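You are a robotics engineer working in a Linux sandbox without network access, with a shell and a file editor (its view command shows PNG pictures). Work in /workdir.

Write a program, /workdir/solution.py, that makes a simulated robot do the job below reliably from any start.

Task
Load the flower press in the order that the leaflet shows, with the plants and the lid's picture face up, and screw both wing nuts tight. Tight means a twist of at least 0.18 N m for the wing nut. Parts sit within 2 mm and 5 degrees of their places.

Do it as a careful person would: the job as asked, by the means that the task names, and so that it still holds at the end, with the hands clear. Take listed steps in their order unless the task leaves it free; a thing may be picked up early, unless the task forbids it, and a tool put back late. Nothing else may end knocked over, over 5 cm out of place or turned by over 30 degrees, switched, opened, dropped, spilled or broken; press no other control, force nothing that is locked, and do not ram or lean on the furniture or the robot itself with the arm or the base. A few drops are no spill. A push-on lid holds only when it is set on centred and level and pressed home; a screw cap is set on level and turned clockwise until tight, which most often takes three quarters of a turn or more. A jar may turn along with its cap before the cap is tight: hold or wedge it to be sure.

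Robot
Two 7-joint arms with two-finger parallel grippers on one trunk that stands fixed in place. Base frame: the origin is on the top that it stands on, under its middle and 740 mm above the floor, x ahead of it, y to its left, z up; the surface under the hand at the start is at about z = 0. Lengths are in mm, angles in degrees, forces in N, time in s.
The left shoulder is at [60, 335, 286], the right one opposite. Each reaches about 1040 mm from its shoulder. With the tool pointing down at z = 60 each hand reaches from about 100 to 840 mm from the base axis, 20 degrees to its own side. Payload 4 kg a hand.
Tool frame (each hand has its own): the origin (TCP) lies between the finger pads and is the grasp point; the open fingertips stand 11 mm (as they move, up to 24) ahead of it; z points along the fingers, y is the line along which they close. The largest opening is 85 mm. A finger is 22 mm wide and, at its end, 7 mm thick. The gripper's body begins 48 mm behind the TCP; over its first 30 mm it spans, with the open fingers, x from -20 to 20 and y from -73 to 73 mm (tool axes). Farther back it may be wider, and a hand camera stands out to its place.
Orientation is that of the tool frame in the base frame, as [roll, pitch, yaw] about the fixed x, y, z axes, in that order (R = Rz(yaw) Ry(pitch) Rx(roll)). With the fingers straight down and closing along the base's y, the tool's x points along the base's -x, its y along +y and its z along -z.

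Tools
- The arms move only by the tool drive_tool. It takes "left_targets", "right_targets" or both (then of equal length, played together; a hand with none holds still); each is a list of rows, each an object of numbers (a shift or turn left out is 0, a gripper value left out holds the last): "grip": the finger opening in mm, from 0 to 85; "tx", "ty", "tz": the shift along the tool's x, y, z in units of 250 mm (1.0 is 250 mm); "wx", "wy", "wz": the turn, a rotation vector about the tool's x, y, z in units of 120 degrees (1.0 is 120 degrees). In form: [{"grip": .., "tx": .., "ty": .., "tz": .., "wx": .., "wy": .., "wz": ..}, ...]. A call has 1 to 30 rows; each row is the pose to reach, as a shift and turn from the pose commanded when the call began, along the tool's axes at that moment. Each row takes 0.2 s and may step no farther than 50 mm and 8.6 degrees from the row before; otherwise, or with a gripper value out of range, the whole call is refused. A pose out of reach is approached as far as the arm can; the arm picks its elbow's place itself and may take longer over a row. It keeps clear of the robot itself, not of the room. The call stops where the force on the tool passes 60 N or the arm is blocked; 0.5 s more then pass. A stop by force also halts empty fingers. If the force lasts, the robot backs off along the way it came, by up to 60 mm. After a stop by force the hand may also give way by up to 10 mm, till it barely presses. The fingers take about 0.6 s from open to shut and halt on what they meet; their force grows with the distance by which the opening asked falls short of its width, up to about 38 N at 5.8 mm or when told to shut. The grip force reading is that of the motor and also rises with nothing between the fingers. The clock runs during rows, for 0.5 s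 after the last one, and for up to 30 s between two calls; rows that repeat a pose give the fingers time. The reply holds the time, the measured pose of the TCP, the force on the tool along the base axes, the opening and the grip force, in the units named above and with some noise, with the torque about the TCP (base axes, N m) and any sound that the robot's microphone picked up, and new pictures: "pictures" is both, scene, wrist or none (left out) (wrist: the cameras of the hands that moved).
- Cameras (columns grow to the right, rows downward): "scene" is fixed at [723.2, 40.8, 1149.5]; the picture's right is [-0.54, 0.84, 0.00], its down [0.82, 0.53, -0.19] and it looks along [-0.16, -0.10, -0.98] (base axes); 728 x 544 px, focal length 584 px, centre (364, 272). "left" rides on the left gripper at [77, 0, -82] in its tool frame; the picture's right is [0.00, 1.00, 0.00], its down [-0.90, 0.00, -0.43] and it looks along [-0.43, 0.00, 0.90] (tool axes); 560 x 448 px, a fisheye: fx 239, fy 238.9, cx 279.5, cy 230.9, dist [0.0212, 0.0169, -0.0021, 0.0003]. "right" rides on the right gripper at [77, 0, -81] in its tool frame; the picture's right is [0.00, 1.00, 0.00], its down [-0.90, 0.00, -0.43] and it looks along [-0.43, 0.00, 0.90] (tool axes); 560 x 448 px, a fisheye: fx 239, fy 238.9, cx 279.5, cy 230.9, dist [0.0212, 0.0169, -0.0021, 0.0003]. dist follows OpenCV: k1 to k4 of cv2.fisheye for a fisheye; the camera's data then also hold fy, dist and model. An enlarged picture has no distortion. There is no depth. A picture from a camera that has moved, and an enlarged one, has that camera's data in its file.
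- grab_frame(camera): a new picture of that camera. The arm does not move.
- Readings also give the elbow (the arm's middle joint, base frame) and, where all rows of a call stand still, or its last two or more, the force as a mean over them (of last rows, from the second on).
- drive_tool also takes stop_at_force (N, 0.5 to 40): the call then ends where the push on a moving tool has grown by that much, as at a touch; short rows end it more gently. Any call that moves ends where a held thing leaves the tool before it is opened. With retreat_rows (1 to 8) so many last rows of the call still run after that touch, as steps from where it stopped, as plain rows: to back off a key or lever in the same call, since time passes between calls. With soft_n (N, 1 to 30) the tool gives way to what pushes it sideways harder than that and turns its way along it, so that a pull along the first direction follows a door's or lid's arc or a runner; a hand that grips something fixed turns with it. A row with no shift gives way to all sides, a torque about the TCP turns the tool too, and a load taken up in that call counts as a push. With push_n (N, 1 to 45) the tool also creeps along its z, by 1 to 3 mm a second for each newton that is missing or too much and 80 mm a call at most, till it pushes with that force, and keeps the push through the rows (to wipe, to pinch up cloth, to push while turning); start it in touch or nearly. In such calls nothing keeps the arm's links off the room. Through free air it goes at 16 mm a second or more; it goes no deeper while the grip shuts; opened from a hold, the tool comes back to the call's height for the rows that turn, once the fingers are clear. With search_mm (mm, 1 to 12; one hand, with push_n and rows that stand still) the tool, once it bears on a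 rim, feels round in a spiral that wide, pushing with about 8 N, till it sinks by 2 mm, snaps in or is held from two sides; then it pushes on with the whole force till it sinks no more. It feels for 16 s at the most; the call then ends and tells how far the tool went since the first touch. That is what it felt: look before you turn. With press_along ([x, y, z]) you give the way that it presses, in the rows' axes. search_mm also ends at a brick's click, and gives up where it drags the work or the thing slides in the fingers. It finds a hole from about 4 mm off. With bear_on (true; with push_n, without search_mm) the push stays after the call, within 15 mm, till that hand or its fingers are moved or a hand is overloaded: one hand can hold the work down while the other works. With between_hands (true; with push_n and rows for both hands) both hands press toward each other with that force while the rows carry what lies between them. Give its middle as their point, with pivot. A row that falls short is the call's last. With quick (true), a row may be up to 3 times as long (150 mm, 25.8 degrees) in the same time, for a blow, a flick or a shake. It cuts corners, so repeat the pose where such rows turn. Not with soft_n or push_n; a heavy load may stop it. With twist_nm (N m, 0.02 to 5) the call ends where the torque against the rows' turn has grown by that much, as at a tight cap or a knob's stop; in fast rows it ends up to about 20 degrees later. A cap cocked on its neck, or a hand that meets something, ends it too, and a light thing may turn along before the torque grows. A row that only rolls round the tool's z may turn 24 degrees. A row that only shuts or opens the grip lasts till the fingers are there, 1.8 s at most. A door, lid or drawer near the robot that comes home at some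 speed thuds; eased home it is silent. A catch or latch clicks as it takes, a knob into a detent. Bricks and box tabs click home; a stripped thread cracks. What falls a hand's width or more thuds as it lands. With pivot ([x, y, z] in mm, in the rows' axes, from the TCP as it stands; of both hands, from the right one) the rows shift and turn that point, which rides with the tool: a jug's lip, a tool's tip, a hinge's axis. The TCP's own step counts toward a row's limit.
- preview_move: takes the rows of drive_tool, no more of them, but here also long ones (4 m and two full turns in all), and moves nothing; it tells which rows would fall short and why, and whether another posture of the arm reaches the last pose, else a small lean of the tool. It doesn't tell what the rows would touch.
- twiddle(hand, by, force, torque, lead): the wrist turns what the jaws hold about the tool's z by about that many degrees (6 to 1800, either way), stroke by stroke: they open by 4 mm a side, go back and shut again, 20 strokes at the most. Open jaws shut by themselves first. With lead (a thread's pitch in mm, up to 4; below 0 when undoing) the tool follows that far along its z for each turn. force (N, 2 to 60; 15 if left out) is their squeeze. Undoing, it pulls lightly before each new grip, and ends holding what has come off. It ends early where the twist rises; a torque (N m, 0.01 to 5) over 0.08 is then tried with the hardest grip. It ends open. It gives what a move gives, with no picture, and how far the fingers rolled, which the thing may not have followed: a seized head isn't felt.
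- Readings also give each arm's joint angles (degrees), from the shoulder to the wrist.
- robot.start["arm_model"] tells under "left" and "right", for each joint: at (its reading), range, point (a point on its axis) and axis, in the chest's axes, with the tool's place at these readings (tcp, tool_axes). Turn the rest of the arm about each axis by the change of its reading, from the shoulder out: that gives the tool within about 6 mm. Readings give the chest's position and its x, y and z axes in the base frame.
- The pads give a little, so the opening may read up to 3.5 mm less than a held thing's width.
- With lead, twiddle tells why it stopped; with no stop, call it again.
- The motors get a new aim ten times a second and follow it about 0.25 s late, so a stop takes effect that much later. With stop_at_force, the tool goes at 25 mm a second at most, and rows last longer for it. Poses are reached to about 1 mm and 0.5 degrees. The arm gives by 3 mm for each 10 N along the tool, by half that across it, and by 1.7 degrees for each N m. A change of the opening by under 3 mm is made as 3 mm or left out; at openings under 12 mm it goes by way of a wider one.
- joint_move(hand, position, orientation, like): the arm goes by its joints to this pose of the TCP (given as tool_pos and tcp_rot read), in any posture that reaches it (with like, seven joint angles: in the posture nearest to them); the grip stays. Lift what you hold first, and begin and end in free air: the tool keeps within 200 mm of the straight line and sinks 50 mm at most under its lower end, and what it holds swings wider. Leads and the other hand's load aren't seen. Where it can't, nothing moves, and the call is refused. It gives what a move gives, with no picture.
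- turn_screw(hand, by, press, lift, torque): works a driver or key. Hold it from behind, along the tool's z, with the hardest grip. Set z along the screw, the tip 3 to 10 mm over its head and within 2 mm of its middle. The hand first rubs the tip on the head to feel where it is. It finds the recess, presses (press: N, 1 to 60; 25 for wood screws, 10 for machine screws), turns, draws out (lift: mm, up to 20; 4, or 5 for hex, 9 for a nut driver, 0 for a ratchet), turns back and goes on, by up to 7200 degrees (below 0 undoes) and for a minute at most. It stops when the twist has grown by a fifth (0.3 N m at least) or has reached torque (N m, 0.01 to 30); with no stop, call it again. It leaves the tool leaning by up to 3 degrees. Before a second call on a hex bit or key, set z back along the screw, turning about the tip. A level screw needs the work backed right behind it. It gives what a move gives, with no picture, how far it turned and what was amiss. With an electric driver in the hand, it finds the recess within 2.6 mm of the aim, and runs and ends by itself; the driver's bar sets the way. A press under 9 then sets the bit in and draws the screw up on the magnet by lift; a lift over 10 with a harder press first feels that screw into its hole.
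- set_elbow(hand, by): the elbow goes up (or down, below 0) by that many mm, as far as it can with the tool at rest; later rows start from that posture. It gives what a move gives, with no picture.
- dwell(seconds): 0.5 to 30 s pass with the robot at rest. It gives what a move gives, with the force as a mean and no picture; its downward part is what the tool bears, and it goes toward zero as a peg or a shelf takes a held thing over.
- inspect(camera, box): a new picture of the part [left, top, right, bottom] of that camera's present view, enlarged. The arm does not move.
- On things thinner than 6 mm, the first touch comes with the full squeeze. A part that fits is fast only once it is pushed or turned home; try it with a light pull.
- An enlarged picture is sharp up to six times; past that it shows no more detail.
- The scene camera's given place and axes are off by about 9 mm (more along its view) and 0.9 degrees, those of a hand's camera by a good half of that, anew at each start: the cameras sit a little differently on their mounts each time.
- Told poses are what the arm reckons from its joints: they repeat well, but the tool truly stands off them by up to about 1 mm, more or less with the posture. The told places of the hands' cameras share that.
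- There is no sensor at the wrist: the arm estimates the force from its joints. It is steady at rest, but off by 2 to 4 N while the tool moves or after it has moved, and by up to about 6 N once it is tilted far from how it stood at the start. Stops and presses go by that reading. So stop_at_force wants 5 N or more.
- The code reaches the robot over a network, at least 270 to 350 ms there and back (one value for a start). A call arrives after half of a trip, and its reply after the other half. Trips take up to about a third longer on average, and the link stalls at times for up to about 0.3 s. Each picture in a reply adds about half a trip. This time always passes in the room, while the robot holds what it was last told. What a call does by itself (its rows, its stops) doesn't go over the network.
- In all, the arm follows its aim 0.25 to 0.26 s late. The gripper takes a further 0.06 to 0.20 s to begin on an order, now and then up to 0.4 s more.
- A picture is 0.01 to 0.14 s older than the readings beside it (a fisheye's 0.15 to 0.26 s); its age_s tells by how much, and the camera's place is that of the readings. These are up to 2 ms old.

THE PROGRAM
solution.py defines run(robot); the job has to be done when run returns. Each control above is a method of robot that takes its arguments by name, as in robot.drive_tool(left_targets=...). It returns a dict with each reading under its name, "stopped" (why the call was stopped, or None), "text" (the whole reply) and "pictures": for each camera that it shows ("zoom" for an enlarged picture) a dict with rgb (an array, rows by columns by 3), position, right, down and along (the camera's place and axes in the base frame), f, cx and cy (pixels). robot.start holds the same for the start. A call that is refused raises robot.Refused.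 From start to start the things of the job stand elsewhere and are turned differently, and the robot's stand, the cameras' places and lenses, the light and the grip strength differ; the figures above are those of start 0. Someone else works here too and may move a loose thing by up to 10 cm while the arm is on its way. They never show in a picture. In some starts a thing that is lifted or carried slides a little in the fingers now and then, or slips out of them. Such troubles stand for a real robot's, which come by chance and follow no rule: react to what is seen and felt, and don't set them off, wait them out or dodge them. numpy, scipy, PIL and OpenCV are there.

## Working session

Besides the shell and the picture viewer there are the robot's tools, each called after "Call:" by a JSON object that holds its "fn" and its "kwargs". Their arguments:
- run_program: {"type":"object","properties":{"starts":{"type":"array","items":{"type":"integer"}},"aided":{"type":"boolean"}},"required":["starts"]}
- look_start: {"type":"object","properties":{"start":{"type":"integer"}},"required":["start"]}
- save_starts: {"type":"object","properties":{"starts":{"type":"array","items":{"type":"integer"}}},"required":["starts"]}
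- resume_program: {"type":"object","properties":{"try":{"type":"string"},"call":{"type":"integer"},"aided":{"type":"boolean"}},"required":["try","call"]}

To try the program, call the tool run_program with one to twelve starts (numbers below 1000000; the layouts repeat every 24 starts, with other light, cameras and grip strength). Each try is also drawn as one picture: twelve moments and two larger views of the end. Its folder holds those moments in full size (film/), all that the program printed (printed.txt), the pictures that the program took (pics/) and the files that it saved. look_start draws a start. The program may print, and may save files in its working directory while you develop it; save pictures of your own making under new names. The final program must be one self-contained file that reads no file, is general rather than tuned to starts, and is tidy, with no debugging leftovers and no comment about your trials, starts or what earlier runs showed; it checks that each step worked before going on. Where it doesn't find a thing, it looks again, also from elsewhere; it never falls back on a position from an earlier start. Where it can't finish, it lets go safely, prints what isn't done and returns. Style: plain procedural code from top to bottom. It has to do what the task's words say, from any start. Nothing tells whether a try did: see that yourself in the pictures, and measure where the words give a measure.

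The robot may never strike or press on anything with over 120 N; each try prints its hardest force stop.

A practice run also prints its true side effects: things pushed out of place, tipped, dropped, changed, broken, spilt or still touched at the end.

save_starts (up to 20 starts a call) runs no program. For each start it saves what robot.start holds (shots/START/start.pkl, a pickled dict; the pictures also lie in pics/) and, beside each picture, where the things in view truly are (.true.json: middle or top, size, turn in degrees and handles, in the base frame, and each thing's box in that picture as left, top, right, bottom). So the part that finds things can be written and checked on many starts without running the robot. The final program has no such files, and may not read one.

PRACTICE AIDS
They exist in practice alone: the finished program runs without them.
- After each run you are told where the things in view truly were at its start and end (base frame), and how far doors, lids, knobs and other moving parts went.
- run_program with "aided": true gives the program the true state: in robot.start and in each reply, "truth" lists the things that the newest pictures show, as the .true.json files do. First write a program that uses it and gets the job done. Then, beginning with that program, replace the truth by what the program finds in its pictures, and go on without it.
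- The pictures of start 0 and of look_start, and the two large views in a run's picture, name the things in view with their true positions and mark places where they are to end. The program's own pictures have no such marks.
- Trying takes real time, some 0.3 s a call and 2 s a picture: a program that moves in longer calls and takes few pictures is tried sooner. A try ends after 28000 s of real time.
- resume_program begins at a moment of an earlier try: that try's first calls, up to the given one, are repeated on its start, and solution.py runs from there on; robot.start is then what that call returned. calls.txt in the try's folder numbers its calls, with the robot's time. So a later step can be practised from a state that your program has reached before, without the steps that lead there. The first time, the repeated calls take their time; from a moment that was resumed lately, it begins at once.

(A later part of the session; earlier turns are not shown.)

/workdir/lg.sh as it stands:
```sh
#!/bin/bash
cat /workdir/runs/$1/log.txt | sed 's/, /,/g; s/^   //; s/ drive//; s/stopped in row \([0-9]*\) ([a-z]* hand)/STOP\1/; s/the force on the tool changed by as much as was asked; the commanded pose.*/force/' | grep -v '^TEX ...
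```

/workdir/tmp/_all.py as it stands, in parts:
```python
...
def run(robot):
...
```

View /workdir/tmp/m.png

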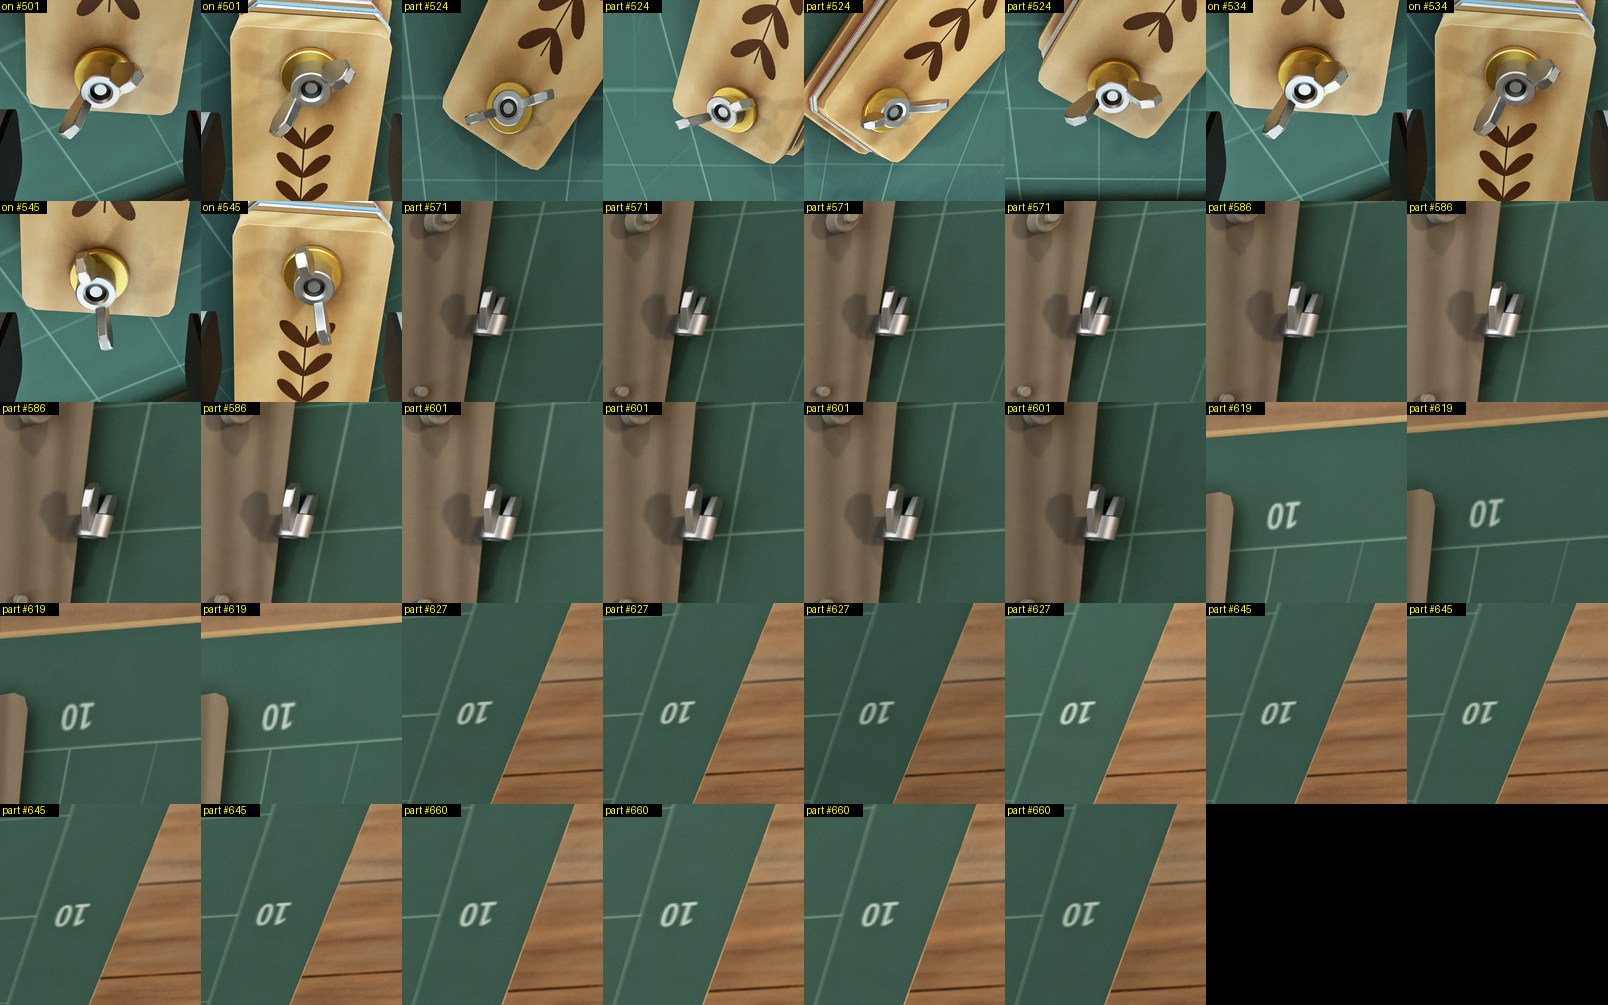

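```bash
cd /workdir; ./lg.sh 032_start101 190 | awk '/^#534 /||/^\[534 /{s=1} /^#545 /{s=0} s' | cut -c1-170; cat tmp/dev.py | head -50; cat parts/10_head.py
```

```text
[534 942s] on bolt [ 1.81 -0.01 -6.95] 15.69 0.29 0.59
#535 l [500.6,58.3,107.3] [-179.9,0.1,15.9] F[-0.4,-0.1,-0.7] M[0.11,-0.02,0.06] w44.7/0.1 J[38,40,11,88,-9,53,-40]  
#536 l [502.9,58.7,89.2] [-179.9,0.1,16.2] F[-1.5,-0.4,-0.6] M[0.13,-0.25,0.07] w44.7/0.0 J[38,42,11,89,-9,51,-40]  
#537 l [502.1,58.3,89.5] [-179.9,0.1,15.7] F[-1.0,-0.5,0.0] M[0.19,-0.13,0.11] w44.7/0.0 J[38,42,11,89,-9,51,-40]  
#538 l [502.1,58.2,89.5] [-179.9,0.1,15.7] F[-1.8,-0.1,2.7] M[0.19,-0.13,0.1] w3.1/39.4 J[38,42,11,89,-9,51,-40]  
#539 l [503.1,58.2,89.2] [-179.8,0.0,-105.6] F[-0.7,-1.0,1.6] M[0.3,-0.35,0.46] w3.6/39.7 J[19,44,-21,88,18,51,60] {'twist_nm': 0.42} STOP18: the torque grew by the amoun
#540 l [504.0,57.8,89.1] [-179.3,0.0,-110.3] F[0.9,-1.9,-0.3] M[0.21,-0.32,0.95] w5.2/41.1 J[18,44,-22,88,20,51,63]  
#541 l [502.9,58.3,89.0] [-179.8,0.2,-112.4] F[-1.6,-0.4,-0.7] M[0.14,-0.24,0.08] w44.7/0.1 J[18,44,-22,88,20,52,65]  
[541 960s] stopped 53.05 0.87 44.7
#542 l [500.5,58.5,106.9] [-180.0,-0.1,-118.6] F[-1.6,-1.1,-0.1] M[0.19,-0.11,0.0] w44.7/0.1 J[17,43,-25,87,20,54,71]  
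#544 l [500.0,58.0,106.4] [179.8,0.1,61.6] F[-0.5,-0.4,-1.6] M[0.23,-0.14,0.06] w44.7/0.0 J[45,41,22,89,-18,54,-78]  
[545 965s] on bolt [ 2.56 -0.61 -7.61] 75.19 0.15 0.59
#546 r [411.5,-83.2,58.5] [-179.6,-38.0,58.1] F[-1.0,-0.2,2.8] M[-0.23,0.11,-0.03] w72.3/0.0 J[-24,63,-66,139,138,39,-86]  
#547 r [412.0,-83.1,128.9] [-179.6,-38.0,58.1] F[-2.2,0.4,3.9] M[-0.28,0.0,-0.12] w72.3/0.1 J[-28,45,-69,137,123,23,-81]  
[547 971s] DONE nut left
#548 l [468.9,272.5,184.8] [179.9,0.0,-32.5] F[-0.9,-0.3,-0.5] M[0.15,-0.17,0.15] w44.7/0.1 J[8,22,1,104,0,55,25]  
#549 l [443.6,450.4,229.8] [179.9,0.0,-110.7] F[-1.2,-0.6,-0.6] M[0.2,-0.2,0.1] w44.7/0.0 J[-24,18,-9,100,3,62,125]  
#550 set_e r [411.8,-83.2,128.5] [-179.6,-37.9,58.1] F[-1.8,-0.3,3.0] M[-0.34,-0.04,-0.11] w72.3/0.1 J[-18,33,-49,137,174,12,-135] {'hand': 'right','by': 300} 
TEXT right hand out of reach,approached as far as the arm can: row 1
#551 r [446.5,-147.8,138.8] [173.6,-6.0,154.3] F[-0.2,-1.9,1.7] M[0.32,-0.06,-0.06] w85.3/0.1 J[11,28,-11,105,175,-47,-43]  
#552 r [474.9,-215.7,145.1] [179.6,-0.1,-107.0] F[-2.9,-0.1,2.5] M[-0.07,-0.41,0.12] w85.3/0.0 J[20,27,7,103,176,-50,62]  
#553 r [503.2,-279.2,151.2] [179.9,0.3,-13.9] F[-1.2,0.0,2.1] M[-0.08,-0.17,-0.01] w85.3/0.1 J[12,28,7,100,176,-52,164]  
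#554 r [506.1,-286.2,152.5] [-179.8,0.5,-3.4] F[-1.6,0.3,3.8] M[-0.04,-0.33,0.22] w85.3/0.0 J[10,29,7,99,175,-53,176]  
TEXT right hand out of reach,approached as far as the arm can: row 2 (row 2: joint 5,7 at its end (1 is at the shoulder); short by 4.0 mm and 5.0 degrees)
[556 992s]   try nut [ 564. -425.   12.] 0.44
[557 992s]   try nut [ 662. -437.   12.] 0.34
[558 992s]   try nut [ 605. -396.   12.] 0.24
[559 992s]   try nut [ 560. -554.   12.] 0.3
[560 992s]   try nut [ 466. -558.   12.] 0.33
[561 992s]   try nut [ 628. -319.   12.] 0.19
[562 992s]   try nut [ 542. -324.   12.] 0.16
[563 992s]   try nut [ 370. -584.   12.] 0.15
#564 r [506.0,-285.9,152.6] [-179.8,0.5,-3.4] F[-1.8,0.1,3.8] M[-0.01,-0.34,0.22] w85.3/0.1 J[10,29,7,99,175,-53,175]  
TEXT right hand out of reach,approached as far as the arm can: row 1 (row 1: joint 5,7 at its end (1 is at the shoulder); short by 20.0 mm and 8.0 degrees)
#566 r [506.0,-285.9,152.6] [-179.8,0.5,-3.4] F[-1.6,0.1,3.9] M[0.0,-0.32,0.22] w85.3/0.1 J[10,29,7,99,175,-53,175]  
TEXT right hand out of reach,approached as far as the arm can: row 1 (row 1: joint 5,7 at its end (1 is at the shoulder); short by 21.0 mm and 8.0 degrees)
#568 r [506.0,-285.9,152.6] [-179.8,0.5,-3.4] F[-1.6,0.1,3.8] M[-0.01,-0.31,0.23] w85.3/0.1 J[10,29,7,99,175,-53,175]  
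TEXT right hand out of reach,approached as far as the arm can: row 1 (row 1: joint 5,7 at its end (1 is at the shoulder); short by 18.0 mm and 8.0 degrees)
#570 r [506.0,-285.9,152.6] [-179.8,0.5,-3.4] F[-1.6,0.3,3.7] M[-0.03,-0.32,0.23] w85.3/0.1 J[10,29,7,99,175,-53,175]  
TEXT right hand out of reach,approached as far as the arm can: row 1 (row 1: joint 5,7 at its end (1 is at the shoulder); short by 15.0 mm and 8.0 degrees)
[571 1025s] part nut [ 565.85 -429.62   -1.01] 96.8 58.58 0.53
[571 1025s] pinch (np.float64(20.221573159441597),) 0.0 80.0 [ 1.11  6.62 35.54]
#572 r [506.0,-285.9,152.5] [-179.8,0.5,-3.4] F[-1.5,0.2,4.0] M[-0.02,-0.31,0.22] w28.9/0.1 J[10,29,7,99,175,-53,175]  
TEXT right hand out of reach,approached as far as the arm can: row 1 (row 1: joint 5,7 at its end (1 is at the shoulder); short by 16.0 mm and 8.0 degrees)
#573 r [506.0,-285.9,152.6] [-179.8,0.5,-3.4] F[-1.5,0.3,4.0] M[-0.03,-0.29,0.23] w28.9/0.1 J[10,29,7,99,175,-53,175]  
TEXT right hand out of reach,approached as far as the arm can: row 1 (row 1: joint 5,7 at its end (1 is at the shoulder); short by 14.0 mm and 6.0 degrees)
[574 1042s] check nut [ 0.22  0.02 -0.13] 0.48
#575 r [506.0,-285.9,152.5] [-179.8,0.5,-3.4] F[-1.6,0.1,3.8] M[0.0,-0.32,0.23] w28.9/0.1 J[10,29,7,99,175,-53,175]  
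TEXT right hand out of reach,approached as far as the arm can: row 1 (row 1: joint 5,7 at its end (1 is at the shoulder); short by 17.0 mm and 8.0 degrees)
#576 r [505.8,-286.2,131.7] [-179.8,0.5,-3.5] F[-1.0,1.8,2.3] M[-0.18,-0.25,0.15] w28.9/0.0 J[10,30,7,101,175,-50,176] {'stop_at_force': 6} 
[576 1046s] reached [131.06 -84.45 -97.99]
[576 1046s] MISSED 28.9 20.22
#577 r [505.9,-286.1,131.9] [-179.8,0.5,-3.4] F[-1.0,2.0,2.6] M[-0.2,-0.25,0.14] w28.9/0.0 J[10,30,7,101,175,-50,176]  
#578 r [506.0,-285.7,182.2] [-179.8,0.5,-3.4] F[-1.3,1.4,2.1] M[-0.15,-0.37,-0.11] w28.9/0.1 J[11,26,7,97,176,-58,175]  
#579 r [506.1,-285.7,181.9] [-179.8,0.5,-3.4] F[-1.1,1.3,2.0] M[-0.15,-0.34,-0.11] w84.8/0.0 J[10,26,7,97,176,-58,175]  
TEXT right hand out of reach,approached as far as the arm can: row 1 (row 1: joint 5,7 at its end (1 is at the shoulder); short by 22.0 mm and 8.0 degrees)
#581 r [506.1,-285.7,181.9] [-179.8,0.5,-3.4] F[-1.1,1.3,2.0] M[-0.14,-0.35,-0.11] w84.8/0.0 J[10,26,7,97,176,-58,175]  
TEXT right hand out of reach,approached as far as the arm can: row 1 (row 1: joint 5,7 at its end (1 is at the shoulder); short by 22.0 mm and 8.0 degrees)
#583 r [506.1,-285.7,181.9] [-179.8,0.5,-3.4] F[-1.2,1.5,2.2] M[-0.17,-0.36,-0.1] w84.8/0.1 J[10,26,7,97,176,-58,175]  
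TEXT right hand out of reach,approached as far as the arm can: row 1 (row 1: joint 5,7 at its end (1 is at the shoulder); short by 20.0 mm and 8.0 degrees)
#585 r [506.1,-285.7,181.9] [-179.8,0.5,-3.4] F[-1.2,1.4,2.1] M[-0.16,-0.36,-0.11] w84.8/0.1 J[10,26,7,97,176,-58,175]  
TEXT right hand out of reach,approached as far as the arm can: row 1 (row 1: joint 5,7 at its end (1 is at the shoulder); short by 17.0 mm and 8.0 degrees)
[586 1056s] part nut [ 565.75 -429.38   -2.98] 95.84 61.28 0.47
[586 1056s] pinch (np.float64(20.559234065693204),) 28.0 90.0 [-0.7   6.2  34.62]
#587 r [507.0,-285.2,181.4] [-179.8,0.6,-3.4] F[0.0,0.3,1.5] M[-0.04,-0.13,0.2] w28.3/0.0 J[11,26,7,97,176,-58,175]  
TEXT right hand out of reach,approached as far as the arm can: row 1 (row 1: joint 5,7 at its end (1 is at the shoulder); short by 17.0 mm and 7.0 degrees)
#588 r [507.1,-285.0,180.9] [-179.8,-0.1,-3.4] F[-1.5,0.0,2.3] M[-0.17,-0.34,0.12] w28.3/0.1 J[11,26,7,97,176,-57,175]  
TEXT right hand out of reach,approached as far as the arm can: row 1 (row 1: joint 5,7 at its end (1 is at the shoulder); short by 15.0 mm and 6.0 degrees)
[589 1072s] check nut [-0.32  0.3   0.12] 0.39
#590 r [507.0,-285.0,179.7] [-179.8,0.1,-3.5] F[-0.5,-0.9,1.1] M[0.06,-0.24,0.07] w28.3/0.1 J[11,26,7,97,176,-57,175]  
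TEXT right hand out of reach,approached as far as the arm can: row 1 (row 1: joint 5,7 at its end (1 is at the shoulder); short by 17.0 mm and 7.0 degrees)
#591 r [506.9,-284.3,159.2] [-179.8,0.1,-3.5] F[0.6,0.1,2.7] M[0.03,-0.07,0.17] w28.3/0.0 J[11,28,7,99,176,-53,175] {'stop_at_force': 6} 
[591 1076s] reached [204.03 -59.5  -41.01]
[591 1076s] MISSED 28.3 20.56
#592 r [507.0,-284.4,159.4] [-179.8,0.0,-3.5] F[0.6,0.1,2.6] M[0.03,-0.07,0.17] w28.3/0.1 J[11,28,7,99,176,-53,175]  
#593 r [506.7,-284.6,209.5] [-179.8,0.0,-3.5] F[1.5,0.2,2.8] M[0.04,0.22,-0.19] w28.3/0.1 J[12,24,10,94,175,-62,175]  
#594 r [506.7,-284.7,209.0] [-179.8,0.1,-3.5] F[1.5,0.6,2.9] M[-0.02,0.21,-0.19] w85.3/0.0 J[12,24,9,94,175,-62,175]  
TEXT right hand out of reach,approached as far as the arm can: row 1 (row 1: joint 5,7 at its end (1 is at the shoulder); short by 22.0 mm and 8.0 degrees)
#596 r [506.7,-284.7,209.0] [-179.8,0.1,-3.5] F[1.4,0.3,2.8] M[0.02,0.21,-0.19] w85.3/0.1 J[12,24,9,94,175,-62,175]  
TEXT right hand out of reach,approached as far as the arm can: row 1 (row 1: joint 5,7 at its end (1 is at the shoulder); short by 23.0 mm and 8.0 degrees)
#598 r [506.7,-284.7,209.0] [-179.8,0.1,-3.5] F[1.4,0.4,2.8] M[0.01,0.2,-0.19] w85.3/0.0 J[12,24,9,94,175,-62,175]  
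TEXT right hand out of reach,approached as far as the arm can: row 1 (row 1: joint 5,7 at its end (1 is at the shoulder); short by 21.0 mm and 8.0 degrees)
#600 r [506.7,-284.6,209.1] [-179.8,0.1,-3.5] F[1.2,0.3,3.1] M[0.02,0.17,-0.19] w85.3/0.1 J[12,24,9,94,175,-62,175]  
TEXT right hand out of reach,approached as far as the arm can: row 1 (row 1: joint 5,7 at its end (1 is at the shoulder); short by 18.0 mm and 8.0 degrees)
[601 1086s] part nut [ 565.02 -434.43  -13.03] 96.21 57.65 0.35
#602 r [506.7,-284.6,209.1] [-179.8,0.1,-3.5] F[1.4,0.3,2.8] M[0.03,0.21,-0.19] w85.3/0.0 J[12,24,9,94,175,-62,175]  
TEXT right hand out of reach,approached as far as the arm can: row 1 (row 1: joint 5,7 at its end (1 is at the shoulder); short by 8.0 mm and 8.0 degrees)
[604 1103s]   try nut [ 562.75 -424.38   12.  ] 0.35
[605 1103s]   try nut [ 665.75 -437.38   12.  ] 0.42
[606 1103s]   try nut [ 559.75 -557.38   12.  ] 0.39
[607 1103s]   try nut [ 665.75 -534.38   12.  ] 0.34
[608 1103s]   try nut [ 654.75 -551.38   12.  ] 0.34
[609 1103s]   try nut [ 604.75 -395.38   12.  ] 0.26
[610 1103s]   try nut [ 627.75 -317.38   12.  ] 0.23
[611 1103s]   try nut [ 465.75 -558.38   12.  ] 0.31
#612 r [506.7,-284.6,209.0] [-179.8,0.1,-3.5] F[1.4,0.4,2.7] M[0.03,0.21,-0.19] w85.3/0.1 J[12,24,9,94,175,-62,175]  
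TEXT right hand out of reach,approached as far as the arm can: row 1 (row 1: joint 5,7 at its end (1 is at the shoulder); short by 27.0 mm and 8.0 degrees)
#614 r [506.7,-284.7,209.1] [-179.8,0.0,-3.5] F[1.6,0.3,2.8] M[0.03,0.23,-0.19] w85.3/0.0 J[12,24,9,94,175,-62,175]  
TEXT right hand out of reach,approached as far as the arm can: row 1 (row 1: joint 5,7 at its end (1 is at the shoulder); short by 29.0 mm and 8.0 degrees)
#616 r [506.7,-284.7,209.1] [-179.8,0.1,-3.5] F[1.4,0.4,2.8] M[0.02,0.21,-0.19] w85.3/0.2 J[12,24,9,94,175,-62,175]  
TEXT right hand out of reach,approached as far as the arm can: row 1 (row 1: joint 5,7 at its end (1 is at the shoulder); short by 23.0 mm and 8.0 degrees)
#618 r [506.7,-284.7,209.0] [-179.8,0.1,-3.5] F[1.4,0.3,2.7] M[0.04,0.21,-0.19] w85.3/0.1 J[12,24,9,94,175,-62,175]  
TEXT right hand out of reach,approached as far as the arm can: row 1 (row 1: joint 5,7 at its end (1 is at the shoulder); short by 23.0 mm and 8.0 degrees)
[619 1137s] part nut [ 665.24 -446.55    0.45] 77.69 59.71 0.38
#620 r [506.7,-284.7,209.0] [-179.8,0.1,-3.5] F[1.6,0.6,2.9] M[0.0,0.23,-0.19] w85.3/0.1 J[12,24,9,94,175,-62,175]  
TEXT right hand out of reach,approached as far as the arm can: row 1 (row 1: joint 5,7 at its end (1 is at the shoulder); short by 32.0 mm and 8.0 degrees)
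#622 r [506.7,-284.6,209.1] [-179.8,0.0,-3.5] F[1.5,0.3,2.9] M[0.03,0.23,-0.19] w85.3/0.1 J[12,24,9,94,175,-62,175]  
TEXT right hand out of reach,approached as far as the arm can: row 1 (row 1: joint 5,7 at its end (1 is at the shoulder); short by 32.0 mm and 8.0 degrees)
#624 r [506.7,-284.7,209.1] [-179.8,0.1,-3.5] F[1.4,0.3,2.9] M[0.04,0.2,-0.18] w85.3/0.0 J[12,24,9,94,175,-62,175]  
TEXT right hand out of reach,approached as far as the arm can: row 1 (row 1: joint 5,7 at its end (1 is at the shoulder); short by 31.0 mm and 8.0 degrees)
#626 r [506.7,-284.7,209.0] [-179.8,0.1,-3.5] F[1.4,0.4,3.0] M[0.02,0.22,-0.19] w85.3/0.1 J[12,24,9,94,175,-62,175]  
TEXT right hand out of reach,approached as far as the arm can: row 1 (row 1: joint 5,7 at its end (1 is at the shoulder); short by 27.0 mm and 8.0 degrees)
[627 1163s] part nut [ 556.15 -578.94   -8.04] 73.39 73.13 0.4
#628 r [506.7,-284.7,209.1] [-179.8,0.0,-3.5] F[1.5,0.2,3.0] M[0.05,0.22,-0.18] w85.3/0.0 J[12,24,9,94,175,-62,175]  
TEXT right hand out of reach,approached as far as the arm can: row 1 (row 1: joint 5,7 at its end (1 is at the shoulder); short by 6.0 mm and 8.0 degrees)
[630 1186s]   try nut [ 563. -425.   12.] 0.3
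[631 1186s]   try nut [ 666. -439.   12.] 0.37
[632 1186s]   try nut [ 560. -556.   12.] 0.38
[633 1186s]   try nut [ 654. -551.   12.] 0.31
[634 1186s]   try nut [ 606. -396.   12.] 0.29
[635 1186s]   try nut [ 663. -534.   12.] 0.35
[636 1186s]   try nut [ 626. -316.   12.] 0.21
[637 1186s]   try nut [ 465. -559.   12.] 0.33
#638 r [506.7,-284.7,209.0] [-179.8,0.1,-3.5] F[1.4,0.3,2.9] M[0.02,0.2,-0.19] w85.3/0.1 J[12,24,9,94,175,-62,175]  
TEXT right hand out of reach,approached as far as the arm can: row 1 (row 1: joint 5,7 at its end (1 is at the shoulder); short by 32.0 mm and 8.0 degrees)
#640 r [506.7,-284.7,209.1] [-179.8,0.0,-3.5] F[1.3,0.2,3.0] M[0.03,0.2,-0.19] w85.3/0.1 J[12,24,9,94,175,-62,175]  
TEXT right hand out of reach,approached as far as the arm can: row 1 (row 1: joint 5,7 at its end (1 is at the shoulder); short by 32.0 mm and 8.0 degrees)
#642 r [506.7,-284.6,209.1] [-179.8,0.1,-3.5] F[1.4,0.4,2.8] M[0.0,0.21,-0.19] w85.3/0.1 J[12,24,9,94,175,-62,175]  
TEXT right hand out of reach,approached as far as the arm can: row 1 (row 1: joint 5,7 at its end (1 is at the shoulder); short by 31.0 mm and 8.0 degrees)
#644 r [506.7,-284.7,209.0] [-179.8,0.1,-3.5] F[1.4,0.4,3.0] M[0.0,0.19,-0.18] w85.3/0.1 J[12,24,9,94,175,-62,175]  
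TEXT right hand out of reach,approached as far as the arm can: row 1 (row 1: joint 5,7 at its end (1 is at the shoulder); short by 27.0 mm and 8.0 degrees)
[645 1220s] part nut [ 557.17 -569.44    2.28] 72.1 71.85 0.41
[645 1220s] pinch (np.float64(13.267305198510028),) 0.0 90.0 [-9.4  -0.67 20.5 ]
#646 r [506.7,-284.7,209.0] [-179.8,0.1,-3.5] F[1.2,0.5,3.0] M[-0.03,0.16,-0.19] w21.6/0.0 J[12,24,9,94,175,-62,175]  
TEXT right hand out of reach,approached as far as the arm can: row 1 (row 1: joint 5,7 at its end (1 is at the shoulder); short by 26.0 mm and 8.0 degrees)
#647 r [506.7,-284.7,209.0] [-179.8,0.1,-3.5] F[1.3,0.4,3.0] M[-0.01,0.18,-0.19] w21.6/0.0 J[12,24,9,94,175,-62,175]  
TEXT right hand out of reach,approached as far as the arm can: row 1 (row 1: joint 5,7 at its end (1 is at the shoulder); short by 15.0 mm and 4.0 degrees)
[648 1242s] check nut [-0.06 -0.07 -0.04] 0.4
#649 r [506.7,-284.7,209.0] [-179.8,0.1,-3.5] F[1.2,0.5,3.0] M[-0.02,0.17,-0.18] w21.6/0.0 J[12,24,9,94,175,-62,175]  
TEXT right hand out of reach,approached as far as the arm can: row 1 (row 1: joint 5,7 at its end (1 is at the shoulder); short by 28.0 mm and 8.0 degrees)
< truncated lines 141-790 >
...(row 4: joint 5,7 at its end (1 is at the shoulder); short by 2.0 mm and 6.0 degrees)
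[1181 2384s]   try nut [ 560.32 -142.32   12.  ] 0.21
[1182 2384s]   try nut [ 535.32 -206.32   12.  ] 0.2
[1183 2384s]   try nut [540.32  45.68  12.  ] 0.24
[1184 2384s]   try nut [ 460.32 -147.32   12.  ] 0.27
[1185 2384s]   try nut [403.91 -76.04  55.  ] 0.56
#1186 r [409.0,-75.4,132.2] [-179.9,-0.2,26.8] F[0.2,3.2,3.4] M[-0.53,0.07,-0.07] w84.8/0.0 J[41,28,7,105,176,-47,175]  
TEXT right hand out of reach,approached as far as the arm can: row 1 (row 1: joint 5,7 at its end (1 is at the shoulder); short by 11.0 mm and 8.0 degrees)
#1188 r [409.0,-75.4,132.3] [-179.9,-0.2,26.8] F[0.2,3.1,3.5] M[-0.52,0.08,-0.07] w84.8/0.1 J[41,28,7,105,176,-47,175]  
TEXT right hand out of reach,approached as far as the arm can: row 1 (row 1: joint 5,7 at its end (1 is at the shoulder); short by 12.0 mm and 8.0 degrees)
#1190 r [409.0,-75.4,132.3] [-179.9,-0.2,26.8] F[0.3,3.4,3.3] M[-0.56,0.08,-0.07] w84.8/0.0 J[41,28,7,105,176,-47,175]  
TEXT right hand out of reach,approached as far as the arm can: row 1 (row 1: joint 5,7 at its end (1 is at the shoulder); short by 12.0 mm and 8.0 degrees)
#1192 r [409.0,-75.4,132.2] [-179.9,-0.2,26.8] F[0.2,3.1,3.5] M[-0.51,0.08,-0.07] w84.8/0.1 J[41,28,7,105,176,-47,175]  
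TEXT right hand out of reach,approached as far as the arm can: row 1 (row 1: joint 5,7 at its end (1 is at the shoulder); short by 4.0 mm and 8.0 degrees)
[1193 2410s] part nut [405.21 -76.81  61.17] 0.28 0.25 0.55
#1194 r [419.4,-73.7,132.1] [-179.9,-0.2,26.3] F[-1.2,-0.5,0.6] M[0.04,-0.25,0.02] w84.8/0.0 J[40,29,7,103,175,-48,175]  
TEXT right hand out of reach,approached as far as the arm can: row 2 (row 2: joint 5,7 at its end (1 is at the shoulder); short by 37.0 mm and 8.0 degrees)
#1195 l [493.6,49.7,123.7] [-179.3,-1.9,-123.3] F[0.7,9.0,1.8] M[-1.31,0.35,0.01] w72.3/0.1 J[8,45,-41,87,31,59,67]  
[1196 2428s]   press? [452.54  -8.39  49.23] 0.96 0.15
#1197 l [499.9,60.1,80.3] [179.7,-37.7,-125.5] F[-0.6,-0.6,-0.1] M[0.13,-0.07,0.01] w72.3/0.2 J[-14,67,-56,79,15,62,96]  
#1198 l [500.1,59.5,55.7] [179.7,-37.7,-125.5] F[-1.4,0.3,1.2] M[0.2,-0.13,0.15] w72.3/0.0 J[-14,69,-55,80,16,60,96] {'stop_at_force': 8} 
#1199 l [500.2,59.7,55.9] [-179.9,-37.9,-125.7] F[-1.5,0.2,0.7] M[0.12,-0.16,0.09] w54.1/43.1 J[-14,69,-55,80,16,59,97]  
#1200 r [404.3,-76.0,107.0] [180.0,0.1,-61.8] F[-0.6,-0.2,2.7] M[-0.08,-0.26,0.02] w44.7/0.0 J[59,33,33,108,155,-46,105]  
#1202 r [404.2,-75.2,107.3] [179.7,0.2,27.6] F[-2.0,0.3,2.3] M[-0.15,-0.38,-0.08] w45.2/0.1 J[41,31,6,106,176,-43,175]  
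TEXT right hand out of reach,approached as far as the arm can: row 8 (row 8: joint 5,7 at its end (1 is at the shoulder); short by 1.0 mm and 7.0 degrees)
[1203 2442s] on bolt [ 0.37 -0.83 -7.17] 47.13 0.18 0.57
#1204 r [403.7,-75.3,107.2] [179.8,-0.2,-43.6] F[0.3,1.3,1.3] M[-0.25,-0.06,0.03] w45.2/0.0 J[57,33,29,107,159,-46,120]  
#1205 r [403.1,-76.1,89.0] [179.8,-0.1,-43.4] F[-1.1,-1.0,3.4] M[0.08,-0.36,0.2] w44.7/0.0 J[56,34,28,108,157,-43,121]  
#1206 r [403.1,-75.4,88.0] [179.8,-0.1,-43.4] F[-1.1,1.0,2.5] M[-0.14,-0.3,0.1] w0.0/35.6 J[56,35,28,108,157,-43,121]  STOP2: the held thing left the tool; the commanded 
#1207 r [402.9,-75.6,88.1] [179.8,-0.1,-43.4] F[-1.8,0.6,0.7] M[-0.12,-0.45,0.12] w44.7/0.1 J[56,34,28,108,157,-43,121]  
#1208 r [404.3,-75.3,107.2] [-180.0,-0.1,-62.1] F[-1.7,1.0,1.1] M[-0.37,-0.45,0.13] w44.7/0.1 J[60,34,34,107,155,-46,105]  
#1210 r [404.3,-75.4,107.1] [179.7,0.0,27.5] F[1.3,-1.1,2.4] M[0.05,-0.02,-0.04] w44.7/0.0 J[41,31,6,107,176,-43,175]  
TEXT right hand out of reach,approached as far as the arm can: row 8 (row 8: joint 5,7 at its end (1 is at the shoulder); short by 0.0 mm and 7.0 degrees)
[1211 2455s] on bolt [-0.59 -1.27 -7.71] 47.01 0.15 0.56
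#1212 r [404.0,-75.2,107.3] [179.9,0.0,-43.7] F[-0.6,0.8,2.4] M[-0.16,-0.16,0.15] w44.7/0.1 J[57,33,29,107,158,-46,120]  
#1213 r [403.2,-74.4,89.1] [179.9,0.0,-43.4] F[0.5,0.0,2.1] M[-0.14,-0.16,0.11] w44.7/0.1 J[56,34,28,108,157,-43,122]  
#1214 r [399.2,-80.0,93.9] [-180.0,0.1,-43.6] F[-7.5,-8.9,16.4] M[-0.62,0.11,0.08] w0.0/33.8 J[56,33,28,109,157,-43,122]  
#1215 r [402.0,-76.7,86.1] [179.8,-0.1,-43.8] F[-2.1,-2.2,0.8] M[-0.17,-0.03,0.04] w45.5/0.1 J[56,35,28,109,157,-42,122]  
#1216 r [404.3,-76.0,106.8] [-179.7,-0.1,-62.0] F[-0.7,-0.6,2.0] M[0.06,-0.24,0.01] w44.7/0.0 J[60,33,34,108,155,-46,105]  
#1218 r [403.6,-74.3,105.5] [179.9,-0.1,27.4] F[0.8,0.4,4.0] M[-0.05,-0.14,0.11] w44.7/0.0 J[41,31,7,107,175,-42,176]  
TEXT right hand out of reach,approached as far as the arm can: row 8 (row 8: joint 5,7 at its end (1 is at the shoulder); short by 1.0 mm and 6.0 degrees)
[1219 2469s] on bolt [ 0.68 -0.38 -6.48] 47.14 0.41 0.57
#1220 r [403.1,-75.1,105.9] [-179.9,-0.4,-43.5] F[-0.2,1.1,3.2] M[-0.23,-0.16,0.19] w44.7/0.1 J[57,33,30,108,158,-45,120]  
#1221 r [403.2,-76.0,88.2] [-179.9,-0.2,-43.5] F[-0.6,1.7,2.9] M[-0.33,-0.15,0.08] w44.7/0.1 J[56,34,28,109,157,-42,122]  
#1222 r [403.8,-75.5,88.9] [-179.8,-0.2,-43.4] F[-1.9,0.5,8.1] M[-0.22,-0.37,0.1] w34.1/43.8 J[56,34,28,109,157,-42,122]  
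#1223 r [403.8,-75.5,88.7] [-179.9,-0.2,-45.0] F[0.6,0.0,2.6] M[-0.07,-0.18,-0.01] w0.0/32.4 J[56,34,28,109,157,-42,120] {'twist_nm': 0.42} STOP2: the torque grew by the 
#1224 r [404.0,-75.6,89.1] [-179.7,-0.2,-51.1] F[-0.5,-0.2,1.7] M[-0.05,-0.27,0.02] w0.0/32.2 J[57,35,30,109,156,-43,116]  
#1225 r [404.1,-75.5,89.0] [-179.7,-0.2,-51.1] F[-0.6,1.8,2.0] M[-0.41,-0.35,-0.05] w45.5/0.0 J[57,35,30,109,156,-43,116]  
[1225 2481s] stopped 53.52 0.07 45.5
#1226 r [403.4,-75.3,88.6] [179.9,-0.1,27.7] F[1.2,0.2,2.7] M[-0.14,-0.03,0.04] w45.5/0.1 J[41,33,7,108,174,-40,176]  
TEXT right hand out of reach,approached as far as the arm can: row 8 (row 8: joint 5,7 at its end (1 is at the shoulder); short by 0.0 mm and 5.0 degrees)
#1227 r [402.4,-74.0,88.9] [-179.9,0.0,29.2] F[-2.7,2.3,3.5] M[-0.02,-0.15,0.91] w9.6/43.8 J[41,32,6,108,175,-40,178]  
#1228 r [401.5,-73.1,88.8] [-179.9,0.1,24.3] F[-1.0,3.5,1.9] M[-0.07,0.04,1.08] w11.2/43.6 J[42,33,8,108,174,-40,174] {'twist_nm': 0.42} STOP3: the torque grew by the amo
#1229 r [400.7,-73.0,88.9] [-179.8,0.1,19.1] F[-2.3,2.3,3.3] M[0.11,-0.12,1.46] w13.5/43.7 J[43,33,9,108,172,-40,170]  
#1230 r [402.2,-74.9,88.7] [-179.8,0.1,16.6] F[1.4,0.4,0.6] M[0.0,0.04,0.06] w45.2/0.1 J[43,33,10,108,172,-40,168]  
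[1230 2490s] stopped 53.52 1.4 45.2
#1231 r [405.3,-76.4,107.2] [-179.8,-0.1,-63.8] F[-0.6,-1.3,2.4] M[0.13,-0.26,0.03] w45.2/0.1 J[61,34,36,108,154,-47,105]  
#1233 r [404.3,-75.2,107.5] [179.9,0.0,27.8] F[-0.4,0.7,1.1] M[-0.15,-0.29,0.04] w45.2/0.1 J[42,31,7,107,175,-43,176]  
TEXT right hand out of reach,approached as far as the arm can: row 8 (row 8: joint 5,7 at its end (1 is at the shoulder); short by 2.0 mm and 5.0 degrees)
[1234 2496s] on bolt [-2.45  0.97 -7.19] 45.48 0.36 0.58
#1235 l [501.6,58.9,55.6] [-179.9,-38.0,-127.0] F[-0.5,0.2,0.3] M[0.14,-0.2,0.1] w72.3/0.1 J[-14,70,-55,78,16,61,98]  
#1236 l [501.0,58.9,126.0] [-179.9,-37.9,-127.0] F[-0.4,-0.9,-1.2] M[0.25,0.06,-0.05] w72.3/0.1 J[-14,63,-58,77,13,67,95]  
[1236 2502s] DONE nut right
#1237 set_e l [501.0,58.7,125.9] [-179.9,-38.0,-127.0] F[-1.1,0.3,0.2] M[0.02,-0.05,0.09] w72.3/0.1 J[3,51,-17,78,-23,69,123] {'hand': 'left','by': 300} 
TEXT left hand out of reach,approached as far as the arm can: row 1
#1238 l [449.7,450.3,229.5] [180.0,-0.2,-111.5] F[-0.2,-1.7,-0.4] M[0.16,-0.16,0.11] w72.3/0.0 J[-16,18,2,100,-1,62,130]  
#1239 r [414.1,-81.9,125.5] [-180.0,-0.1,-36.0] F[-1.9,0.4,2.3] M[-0.25,-0.36,0.13] w72.0/0.1 J[54,31,28,105,161,-48,127]  
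[1240 2511s]   press? [451.79  -6.03  50.  ] 0.0 1.22
[1240 2511s]   press? [518.38  75.46  49.82] 0.32 1.02
#1241 r [488.4,-105.8,164.6] [179.9,-0.1,19.1] F[1.1,1.7,2.1] M[-0.53,-0.03,0.05] w72.0/0.0 J[33,31,8,92,175,-57,176]  
TEXT right hand out of reach,approached as far as the arm can: row 8 (row 8: joint 5,7 at its end (1 is at the shoulder); short by 9.0 mm and 6.0 degrees)
[1242 2515s]   press? [454.82  -5.43  49.8 ] 0.12 0.98
[1242 2515s]   press? [505.05  69.39  49.96] 0.24 0.99
[1242 2515s]   press? [480.46  30.32  49.89] 0.43 0.68
#1243 r [488.5,-105.7,164.7] [179.9,-0.2,19.0] F[1.3,1.9,1.9] M[-0.55,-0.02,0.05] w72.0/0.1 J[33,31,8,92,175,-57,176]  
TEXT right hand out of reach,approached as far as the arm can: row 1 (row 1: joint 5,7 at its end (1 is at the shoulder); short by 20.0 mm and 7.0 degrees)
[1244 2517s]   press? [452.24  -8.52  50.  ] 0.0 1.11
[1244 2517s]   press? [505.26  68.88  50.21] 0.26 0.98
[1244 2517s]   press? [474.73  30.72  50.19] 0.49 0.63
#1245 r [486.0,-102.2,163.6] [179.8,-1.3,19.5] F[-0.2,0.5,0.0] M[-0.11,-0.2,0.0] w72.0/0.0 J[34,31,8,93,175,-55,175]  
TEXT right hand out of reach,approached as far as the arm can: row 1 (row 1: joint 5,7 at its end (1 is at the shoulder); short by 11.0 mm and 6.0 degrees)
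#1246 r [483.2,-98.5,160.2] [-179.9,-2.2,20.0] F[0.7,-1.7,2.1] M[0.3,-0.02,0.03] w72.0/0.1 J[34,30,8,95,175,-53,176] {'stop_at_force': 8} 
TEXT right hand out of reach,approached as far as the arm can: row 2 (row 2: joint 5,7 at its end (1 is at the shoulder); short by 4.0 mm and 2.0 degrees)
#1247 r [483.3,-98.6,160.2] [-179.9,-2.2,20.0] F[0.7,-1.8,2.2] M[0.32,-0.01,0.02] w72.0/0.0 J[34,30,8,95,175,-53,176]  
#1248 r [483.3,-98.3,229.8] [-179.8,-2.4,20.0] F[-2.1,-0.1,0.5] M[-0.13,-0.37,0.01] w72.0/0.0 J[34,26,8,88,176,-64,175]  
#1249 r [481.7,-96.7,228.7] [-179.8,-2.4,20.0] F[-0.8,0.2,1.7] M[-0.05,-0.25,0.07] w72.0/0.0 J[34,26,8,88,176,-64,174]  
TEXT right hand out of reach,approached as far as the arm can: row 1 (row 1: joint 5,7 at its end (1 is at the shoulder); short by 26.0 mm and 6.0 degrees)
[1250 2524s]   press? [451.15  -7.25  54.87] 0.86 0.22
#1251 r [481.8,-96.8,228.8] [-179.8,-2.4,20.0] F[-0.8,0.4,1.6] M[-0.09,-0.24,0.07] w72.0/0.0 J[34,26,8,88,176,-64,174]  
TEXT right hand out of reach,approached as far as the arm can: row 1 (row 1: joint 5,7 at its end (1 is at the shoulder); short by 16.0 mm and 7.0 degrees)
[1252 2526s]   press? [451.09  -7.22  54.75] 0.85 0.23
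#1253 r [480.9,-95.4,229.1] [-179.3,-2.3,20.5] F[-0.5,0.3,1.5] M[0.06,-0.17,0.04] w72.0/0.0 J[34,26,8,88,176,-64,175]  
TEXT right hand out of reach,approached as far as the arm can: row 1 (row 1: joint 5,7 at its end (1 is at the shoulder); short by 24.0 mm and 7.0 degrees)
[1254 2528s]   press? [451.05  -7.03  54.88] 0.9 0.19
#1255 r [479.0,-93.8,226.7] [-179.2,-2.7,20.5] F[-0.2,-1.5,0.9] M[0.08,-0.33,0.13] w72.0/0.1 J[34,25,8,89,176,-63,175]  
TEXT right hand out of reach,approached as far as the arm can: row 1 (row 1: joint 5,7 at its end (1 is at the shoulder); short by 16.0 mm and 6.0 degrees)
#1256 r [476.6,-92.1,222.1] [-179.0,-4.0,20.8] F[0.8,0.3,4.0] M[-0.13,0.08,0.02] w72.0/0.0 J[35,24,8,92,176,-60,175] {'stop_at_force': 8} 
TEXT right hand out of reach,approached as far as the arm can: row 2 (row 2: joint 5,7 at its end (1 is at the shoulder); short by 5.0 mm and 2.0 degrees)
#1257 r [476.6,-92.1,221.9] [-179.0,-4.0,20.8] F[0.8,0.3,4.0] M[-0.14,0.09,0.02] w72.0/0.0 J[35,24,8,92,176,-60,175]  
#1258 r [476.4,-91.9,292.4] [-179.0,-4.1,20.8] F[-1.4,0.7,1.2] M[-0.19,-0.37,-0.11] w72.0/0.0 J[36,21,10,83,176,-72,175]  
#1259 l [440.2,449.7,229.2] [-179.8,0.3,-110.0] F[0.3,-0.7,0.2] M[0.11,0.04,0.12] w72.3/0.1 J[-16,17,2,102,-1,61,128]  
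#1260 r [476.3,-91.9,292.1] [-179.0,-4.0,20.8] F[-1.5,0.9,1.1] M[-0.22,-0.39,-0.11] w72.0/0.0 J[36,21,10,83,176,-72,175]  
TEXT right hand out of reach,approached as far as the arm can: row 1 (row 1: joint 5,7 at its end (1 is at the shoulder); short by 30.0 mm and 7.0 degrees)
[1260 2537s] END ['last check of the left nut']
import glob,sys,json,pickle,os
sys.path.insert(0,'/workdir/tmp')
from mont import mont
from truth import things
from PIL import Image
import numpy as np
np.set_printoptions(suppress=True,linewidth=200,precision=2)
src=''.join(open(f).read() for f in sorted(glob.glob('/workdir/parts/*.py')))
open('/workdir/tmp/_all.py','w').write(src)
exec(compile(src,'/workdir/tmp/_all.py','exec'))
state['mount']={h:np.zeros(6) for h in ('left','right','scene')}
state['models']={k:part_model(k) for k in MIDDLE}
def loadpic(path,hand):
    d=json.load(open(path[:-4]+'.json')); d['rgb']=np.array(Image.open(path).convert('RGB'))
    return make_view(d,hand)
def dots(v,P,img=None,col=(255,0,0),r=.9):
    img=v['rgb'].astype(np.uint8).copy() if img is None else img
    for u in project(v,np.atleast_2d(P)):
        if np.all(np.abs(u)<2000): cv2.circle(img,(int(round(u[0]*16)),int(round(u[1]*16))),int(16*r),col,-1,cv2.LINE_AA,4)
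    return img
def say(*a): print(*[round(float(x),2) if isinstance(x,(float,np.floating)) else x for x in a])
def keep(*a): pass
def load(run):
    d='/workdir/runs/'+run
    seat,K=pickle.load(open(d+'/keep.pkl','rb')); state['seat']=seat
    return K
def big(t):
    if isinstance(t,dict) and 'rgb' in t: return dict(t,rgb=cv2.imdecode(t['rgb'],1).astype(np.float32))
    if isinstance(t,list): return [big(u) for u in t]
    return t
def use(k):
    state['mount']=k[2]; return [big(t) for t in k[3]]
def u8(v): return np.clip(v['rgb'] if isinstance(v,dict) else v,0,255).astype(np.uint8)
"""Load a flower press in the leaflet's order and screw both wing nuts tight.

Lengths are in mm and angles in degrees. A pose is a pair (position, rotation matrix).
"""
from itertools import product

import cv2
import numpy as np
from scipy import ndimage
from scipy.optimize import least_squares
from scipy.spatial.transform import Rotation

# The parts of the kit.
ORDER = ["card", "daisy", "blotter", "card", "fern", "blotter", "card", "lid"]
PLATE = (196.0, 54.0)
THICK = {"card": 4.0, "daisy": 3.0, "fern": 3.0, "blotter": 3.0, "lid": 12.0, "base": 10.0}
BACKS = {"daisy": ("plain pink", "blotter"), "fern": ("blotter",), "lid": ("card", "blotter")}
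BASE = (204.0, 62.0)
BASE_TOP, LID_TOP = 14.0, 50.0
BOLT_X, BOLT_TOP = 82.0, 60.0
BOARD_TOP, BLOCK_TOP = 9.0, 18.0
WASHER_R, WASHER_H = 10.0, 3.0
HUB_R, HUB_H = 6.4, 8.9
MIDDLE = {"washer": 1.5, "nut": 9.0}
WING = [(6.4, 1.8), (8.8, 2.0), (16.1, 10.3), (16.9, 15.9), (13.9, 18.7), (9.7, 17.8), (5.6, 9.4)]
WING_Y, WING_SPAN, WINGS_CLEAR = 1.65, 33.8, 45.0
PITCH, NUT_SEAT = 1.0, 52.0

# Shifts along and across the press and turns, tried one after another when a plate doesn't go over the bolts.
OFFSETS = [(0, 0, 0), (0, 0.8, 0), (0, -0.8, 0), (0, 0.4, -0.35), (0, -0.4, 0.35), (0.7, 0, 0), (-0.7, 0, 0),
           (0, 0.4, 0.35), (0, -0.4, -0.35), (0, 1.4, 0), (0, -1.4, 0), (0, 0, 0.6), (0, 0, -0.6)]

# Twists in N m: a turn ends at the first, and the nut counts as tight over the second (the task asks for 0.18).
STOP_TWIST, TIGHT = 0.42, 0.32

# The hands.
HANDS = ("left", "right")
SIDE = {"left": 1.0, "right": -1.0}
OTHER = {"left": "right", "right": "left"}
WRIST_BACK = 310.0
VIEW_SLIP = 0.25
FREE_X = 420.0
X, Y, Z = np.eye(3)

# What the program knows while it runs.
state = {}
```

```bash
cd /workdir; cat > tmp/tw.py <<'E'
import sys,re,glob,subprocess
for pat in sys.argv[1:]:
  for r in sorted(glob.glob('/workdir/runs/'+pat+'_*')):
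    n=r.split('/')[-1]
    L=subprocess.run(['/workdir/lg.sh',n,'300'],capture_output=True,text=True).stdout.splitlines()
    out=[];yaw={};tot=0;prevM=0;Ms=[]
    for l in L:
        m=re.match(r'#\d+ (?:set_e )?([lr]) \[[^\]]*\] \[([^\]]*)\] F\[[^\]]*\] M\[([^\]]*)\] w([\d.]+)',l)
        if m:
            h=m.group(1);y=float(m.group(2).split(',')[2]);Mz=float(m.group(3).split(',')[2])
            if 'twist_nm' in l and 'push_n' not in l:
                d=(yaw[h]-y+20)%360-20; tot+=d
            yaw[h]=y;Ms.append(Mz)
        if '] stopped' in l:
            t=l.split()
            out.append(f"{h}{tot:.0f}:{t[-2]}"); tot=0
        if 'DONE nut' in l: out.append('|')
    print(n[4:].replace('start',''),' '.join(out))
E
python3 tmp/tw.py 026 029 032
```

```text
16 
20 
22 
23 
6 
7 
8 
12 l1847:0.49 | r2015:0.64 | l107:0.44
13 l1861:0.7 | r1973:0.24 r2:1.06 | l60:0.17 l17:0.99
16 l1809:0.39 | r2011:0.61 | l137:0.56
18 l1736:0.09 l96:0.55 | r1958:0.27 r42:0.65 | l108:0.68
22 l2351:0.54 | r2045:0.27 r9:0.72 | l7:0.53
23 l1820:0.37 | r1997:0.62 | l133:0.54
5 l1812:0.42 l131:0.95 | r1893:0.13 r109:1.11 | l2:0.95 l1:0.93
6 l1819:0.44 | r2001:0.98 | l118:0.95
7 l1791:0.23 l51:0.54 | r1949:0.35 | l88:0.83
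8 l1812:0.54 | r1979:0.67 | l129:0.7
100 l1842:0.48 | r2021:0.59 | l114:0.6
101 l1820:0.41 l121:0.87 | r2300:0.01 r2:1.48 r4:0.3 r3:1.35 r2:0.07 r5:1.4 |
102 l2143:0.85 l202:0.76 | r2070:0.85 | l1:0.71
103 l1843:0.04 l208:0.61 | r2066:0.54 | l7:0.87
104 l1813:0.41 | r1993:0.66 | l132:0.63
105 l1848:0.51 | r1994:0.73 | l96:0.86
106 l1833:0.41 | r1996:0.53 | l115:0.4
107 l1826:0.51 | r2000:0.65 | l119:0.79
108 l1836:0.45 | r1804:0.09 r202:0.63 | l119:0.46
109 l1821:0.5 | r2020:0.7 | l121:0.72
110 
18 l1836:0.52 | r2005:0.67 | l112:0.56
```

```bash
cd /workdir; n=$(./lg.sh 029_start5 150 | grep -n "] stopped" | head -1 | cut -d: -f1); ./lg.sh 029_start5 150 | sed -n "$((n-7)),$((n+22))p" | grep -v try | sed 's/J\[[^]]*\]//' | cut -c1-135
```

```text
#490 l [502.6,57.6,89.7] [180.0,0.1,62.0] F[0.1,0.4,1.2] M[0.09,0.01,0.07] w3.0/39.7   
#491 l [502.1,57.1,89.4] [180.0,0.1,-117.8] F[-0.4,-0.3,1.1] M[0.34,-0.11,0.31] w3.4/40.1  {'twist_nm': 0.42} 
#492 l [502.0,57.3,89.8] [179.9,0.2,62.2] F[0.7,0.2,-1.3] M[0.11,0.07,0.0] w44.8/0.2   
#493 l [502.2,57.3,89.7] [179.9,0.2,62.3] F[-0.3,0.9,4.1] M[0.18,0.11,0.12] w3.4/40.2   
#494 l [502.1,57.4,89.6] [-180.0,0.2,30.6] F[0.5,-0.3,-0.9] M[0.04,0.15,-0.02] w3.4/39.2  {'twist_nm': 0.42} STOP5: the torqu
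#495 l [503.2,57.0,89.2] [179.9,0.2,25.6] F[1.1,0.5,0.1] M[-0.08,0.23,0.34] w3.4/39.7   
#496 l [502.9,57.1,89.1] [179.9,0.2,25.0] F[1.1,0.7,-1.2] M[0.08,0.17,-0.08] w44.8/0.0   
[496 785s] stopped 52.85 0.42 44.8
#497 l [501.9,56.9,106.7] [-180.0,-0.1,-70.4] F[1.2,0.8,-1.0] M[-0.15,0.13,-0.01] w44.8/0.0   
#498 l [502.3,57.0,106.8] [-179.8,0.1,-117.7] F[1.6,0.6,-0.6] M[-0.03,0.22,-0.05] w44.8/0.0   
#500 l [501.8,57.3,106.4] [179.7,0.0,62.6] F[0.5,1.1,-1.1] M[-0.16,0.25,-0.13] w44.8/0.1   
[501 795s] on bolt [ 1.73 -2.16 -8.84] 34.95 6.84 0.39
#502 r [417.2,-85.3,58.0] [-180.0,-37.9,58.5] F[-1.0,1.3,0.8] M[-0.2,0.08,-0.05] w72.6/0.1   
#503 r [417.7,-85.8,128.2] [-180.0,-37.9,58.5] F[0.0,0.5,-0.8] M[-0.11,-0.11,0.04] w72.6/0.1   
#504 set_e r [417.4,-85.4,127.8] [-179.9,-37.9,58.5] F[-0.7,0.9,-0.3] M[-0.2,-0.27,0.09] w72.6/0.0  {'hand': 'right','by': 3
TEXT right hand out of reach,approached as far as the arm can: row 1
#505 r [439.9,-450.4,231.5] [-179.9,0.0,109.6] F[0.6,-0.2,0.2] M[-0.12,0.21,0.11] w72.6/0.1   
#506 set_e l [502.3,57.3,106.6] [179.8,0.0,62.4] F[0.9,1.1,-1.5] M[-0.09,0.18,-0.07] w44.8/0.0  {'hand': 'left','by': 300} 
TEXT left hand out of reach,approached as far as the arm can: row 1
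#507 l [519.6,42.9,144.7] [-179.8,-0.1,-35.9] F[0.8,1.9,-1.5] M[-0.23,0.21,-0.07] w84.7/0.1   
#508 l [537.0,28.8,160.2] [-179.8,0.2,-134.6] F[-0.6,1.3,-1.3] M[-0.2,-0.06,0.01] w84.7/0.1   
#509 l [542.0,24.8,165.1] [-179.8,0.1,-164.4] F[1.4,-0.1,-2.1] M[-0.02,0.2,-0.13] w84.7/0.1   
#517 l [509.6,142.5,105.0] [-179.9,-0.1,-89.7] F[1.5,-0.1,-0.3] M[0.08,0.08,0.04] w84.7/0.0   
#519 l [444.8,127.6,104.9] [-179.8,-0.1,-89.8] F[1.8,1.4,-1.4] M[-0.12,0.2,0.04] w84.7/0.1   
```

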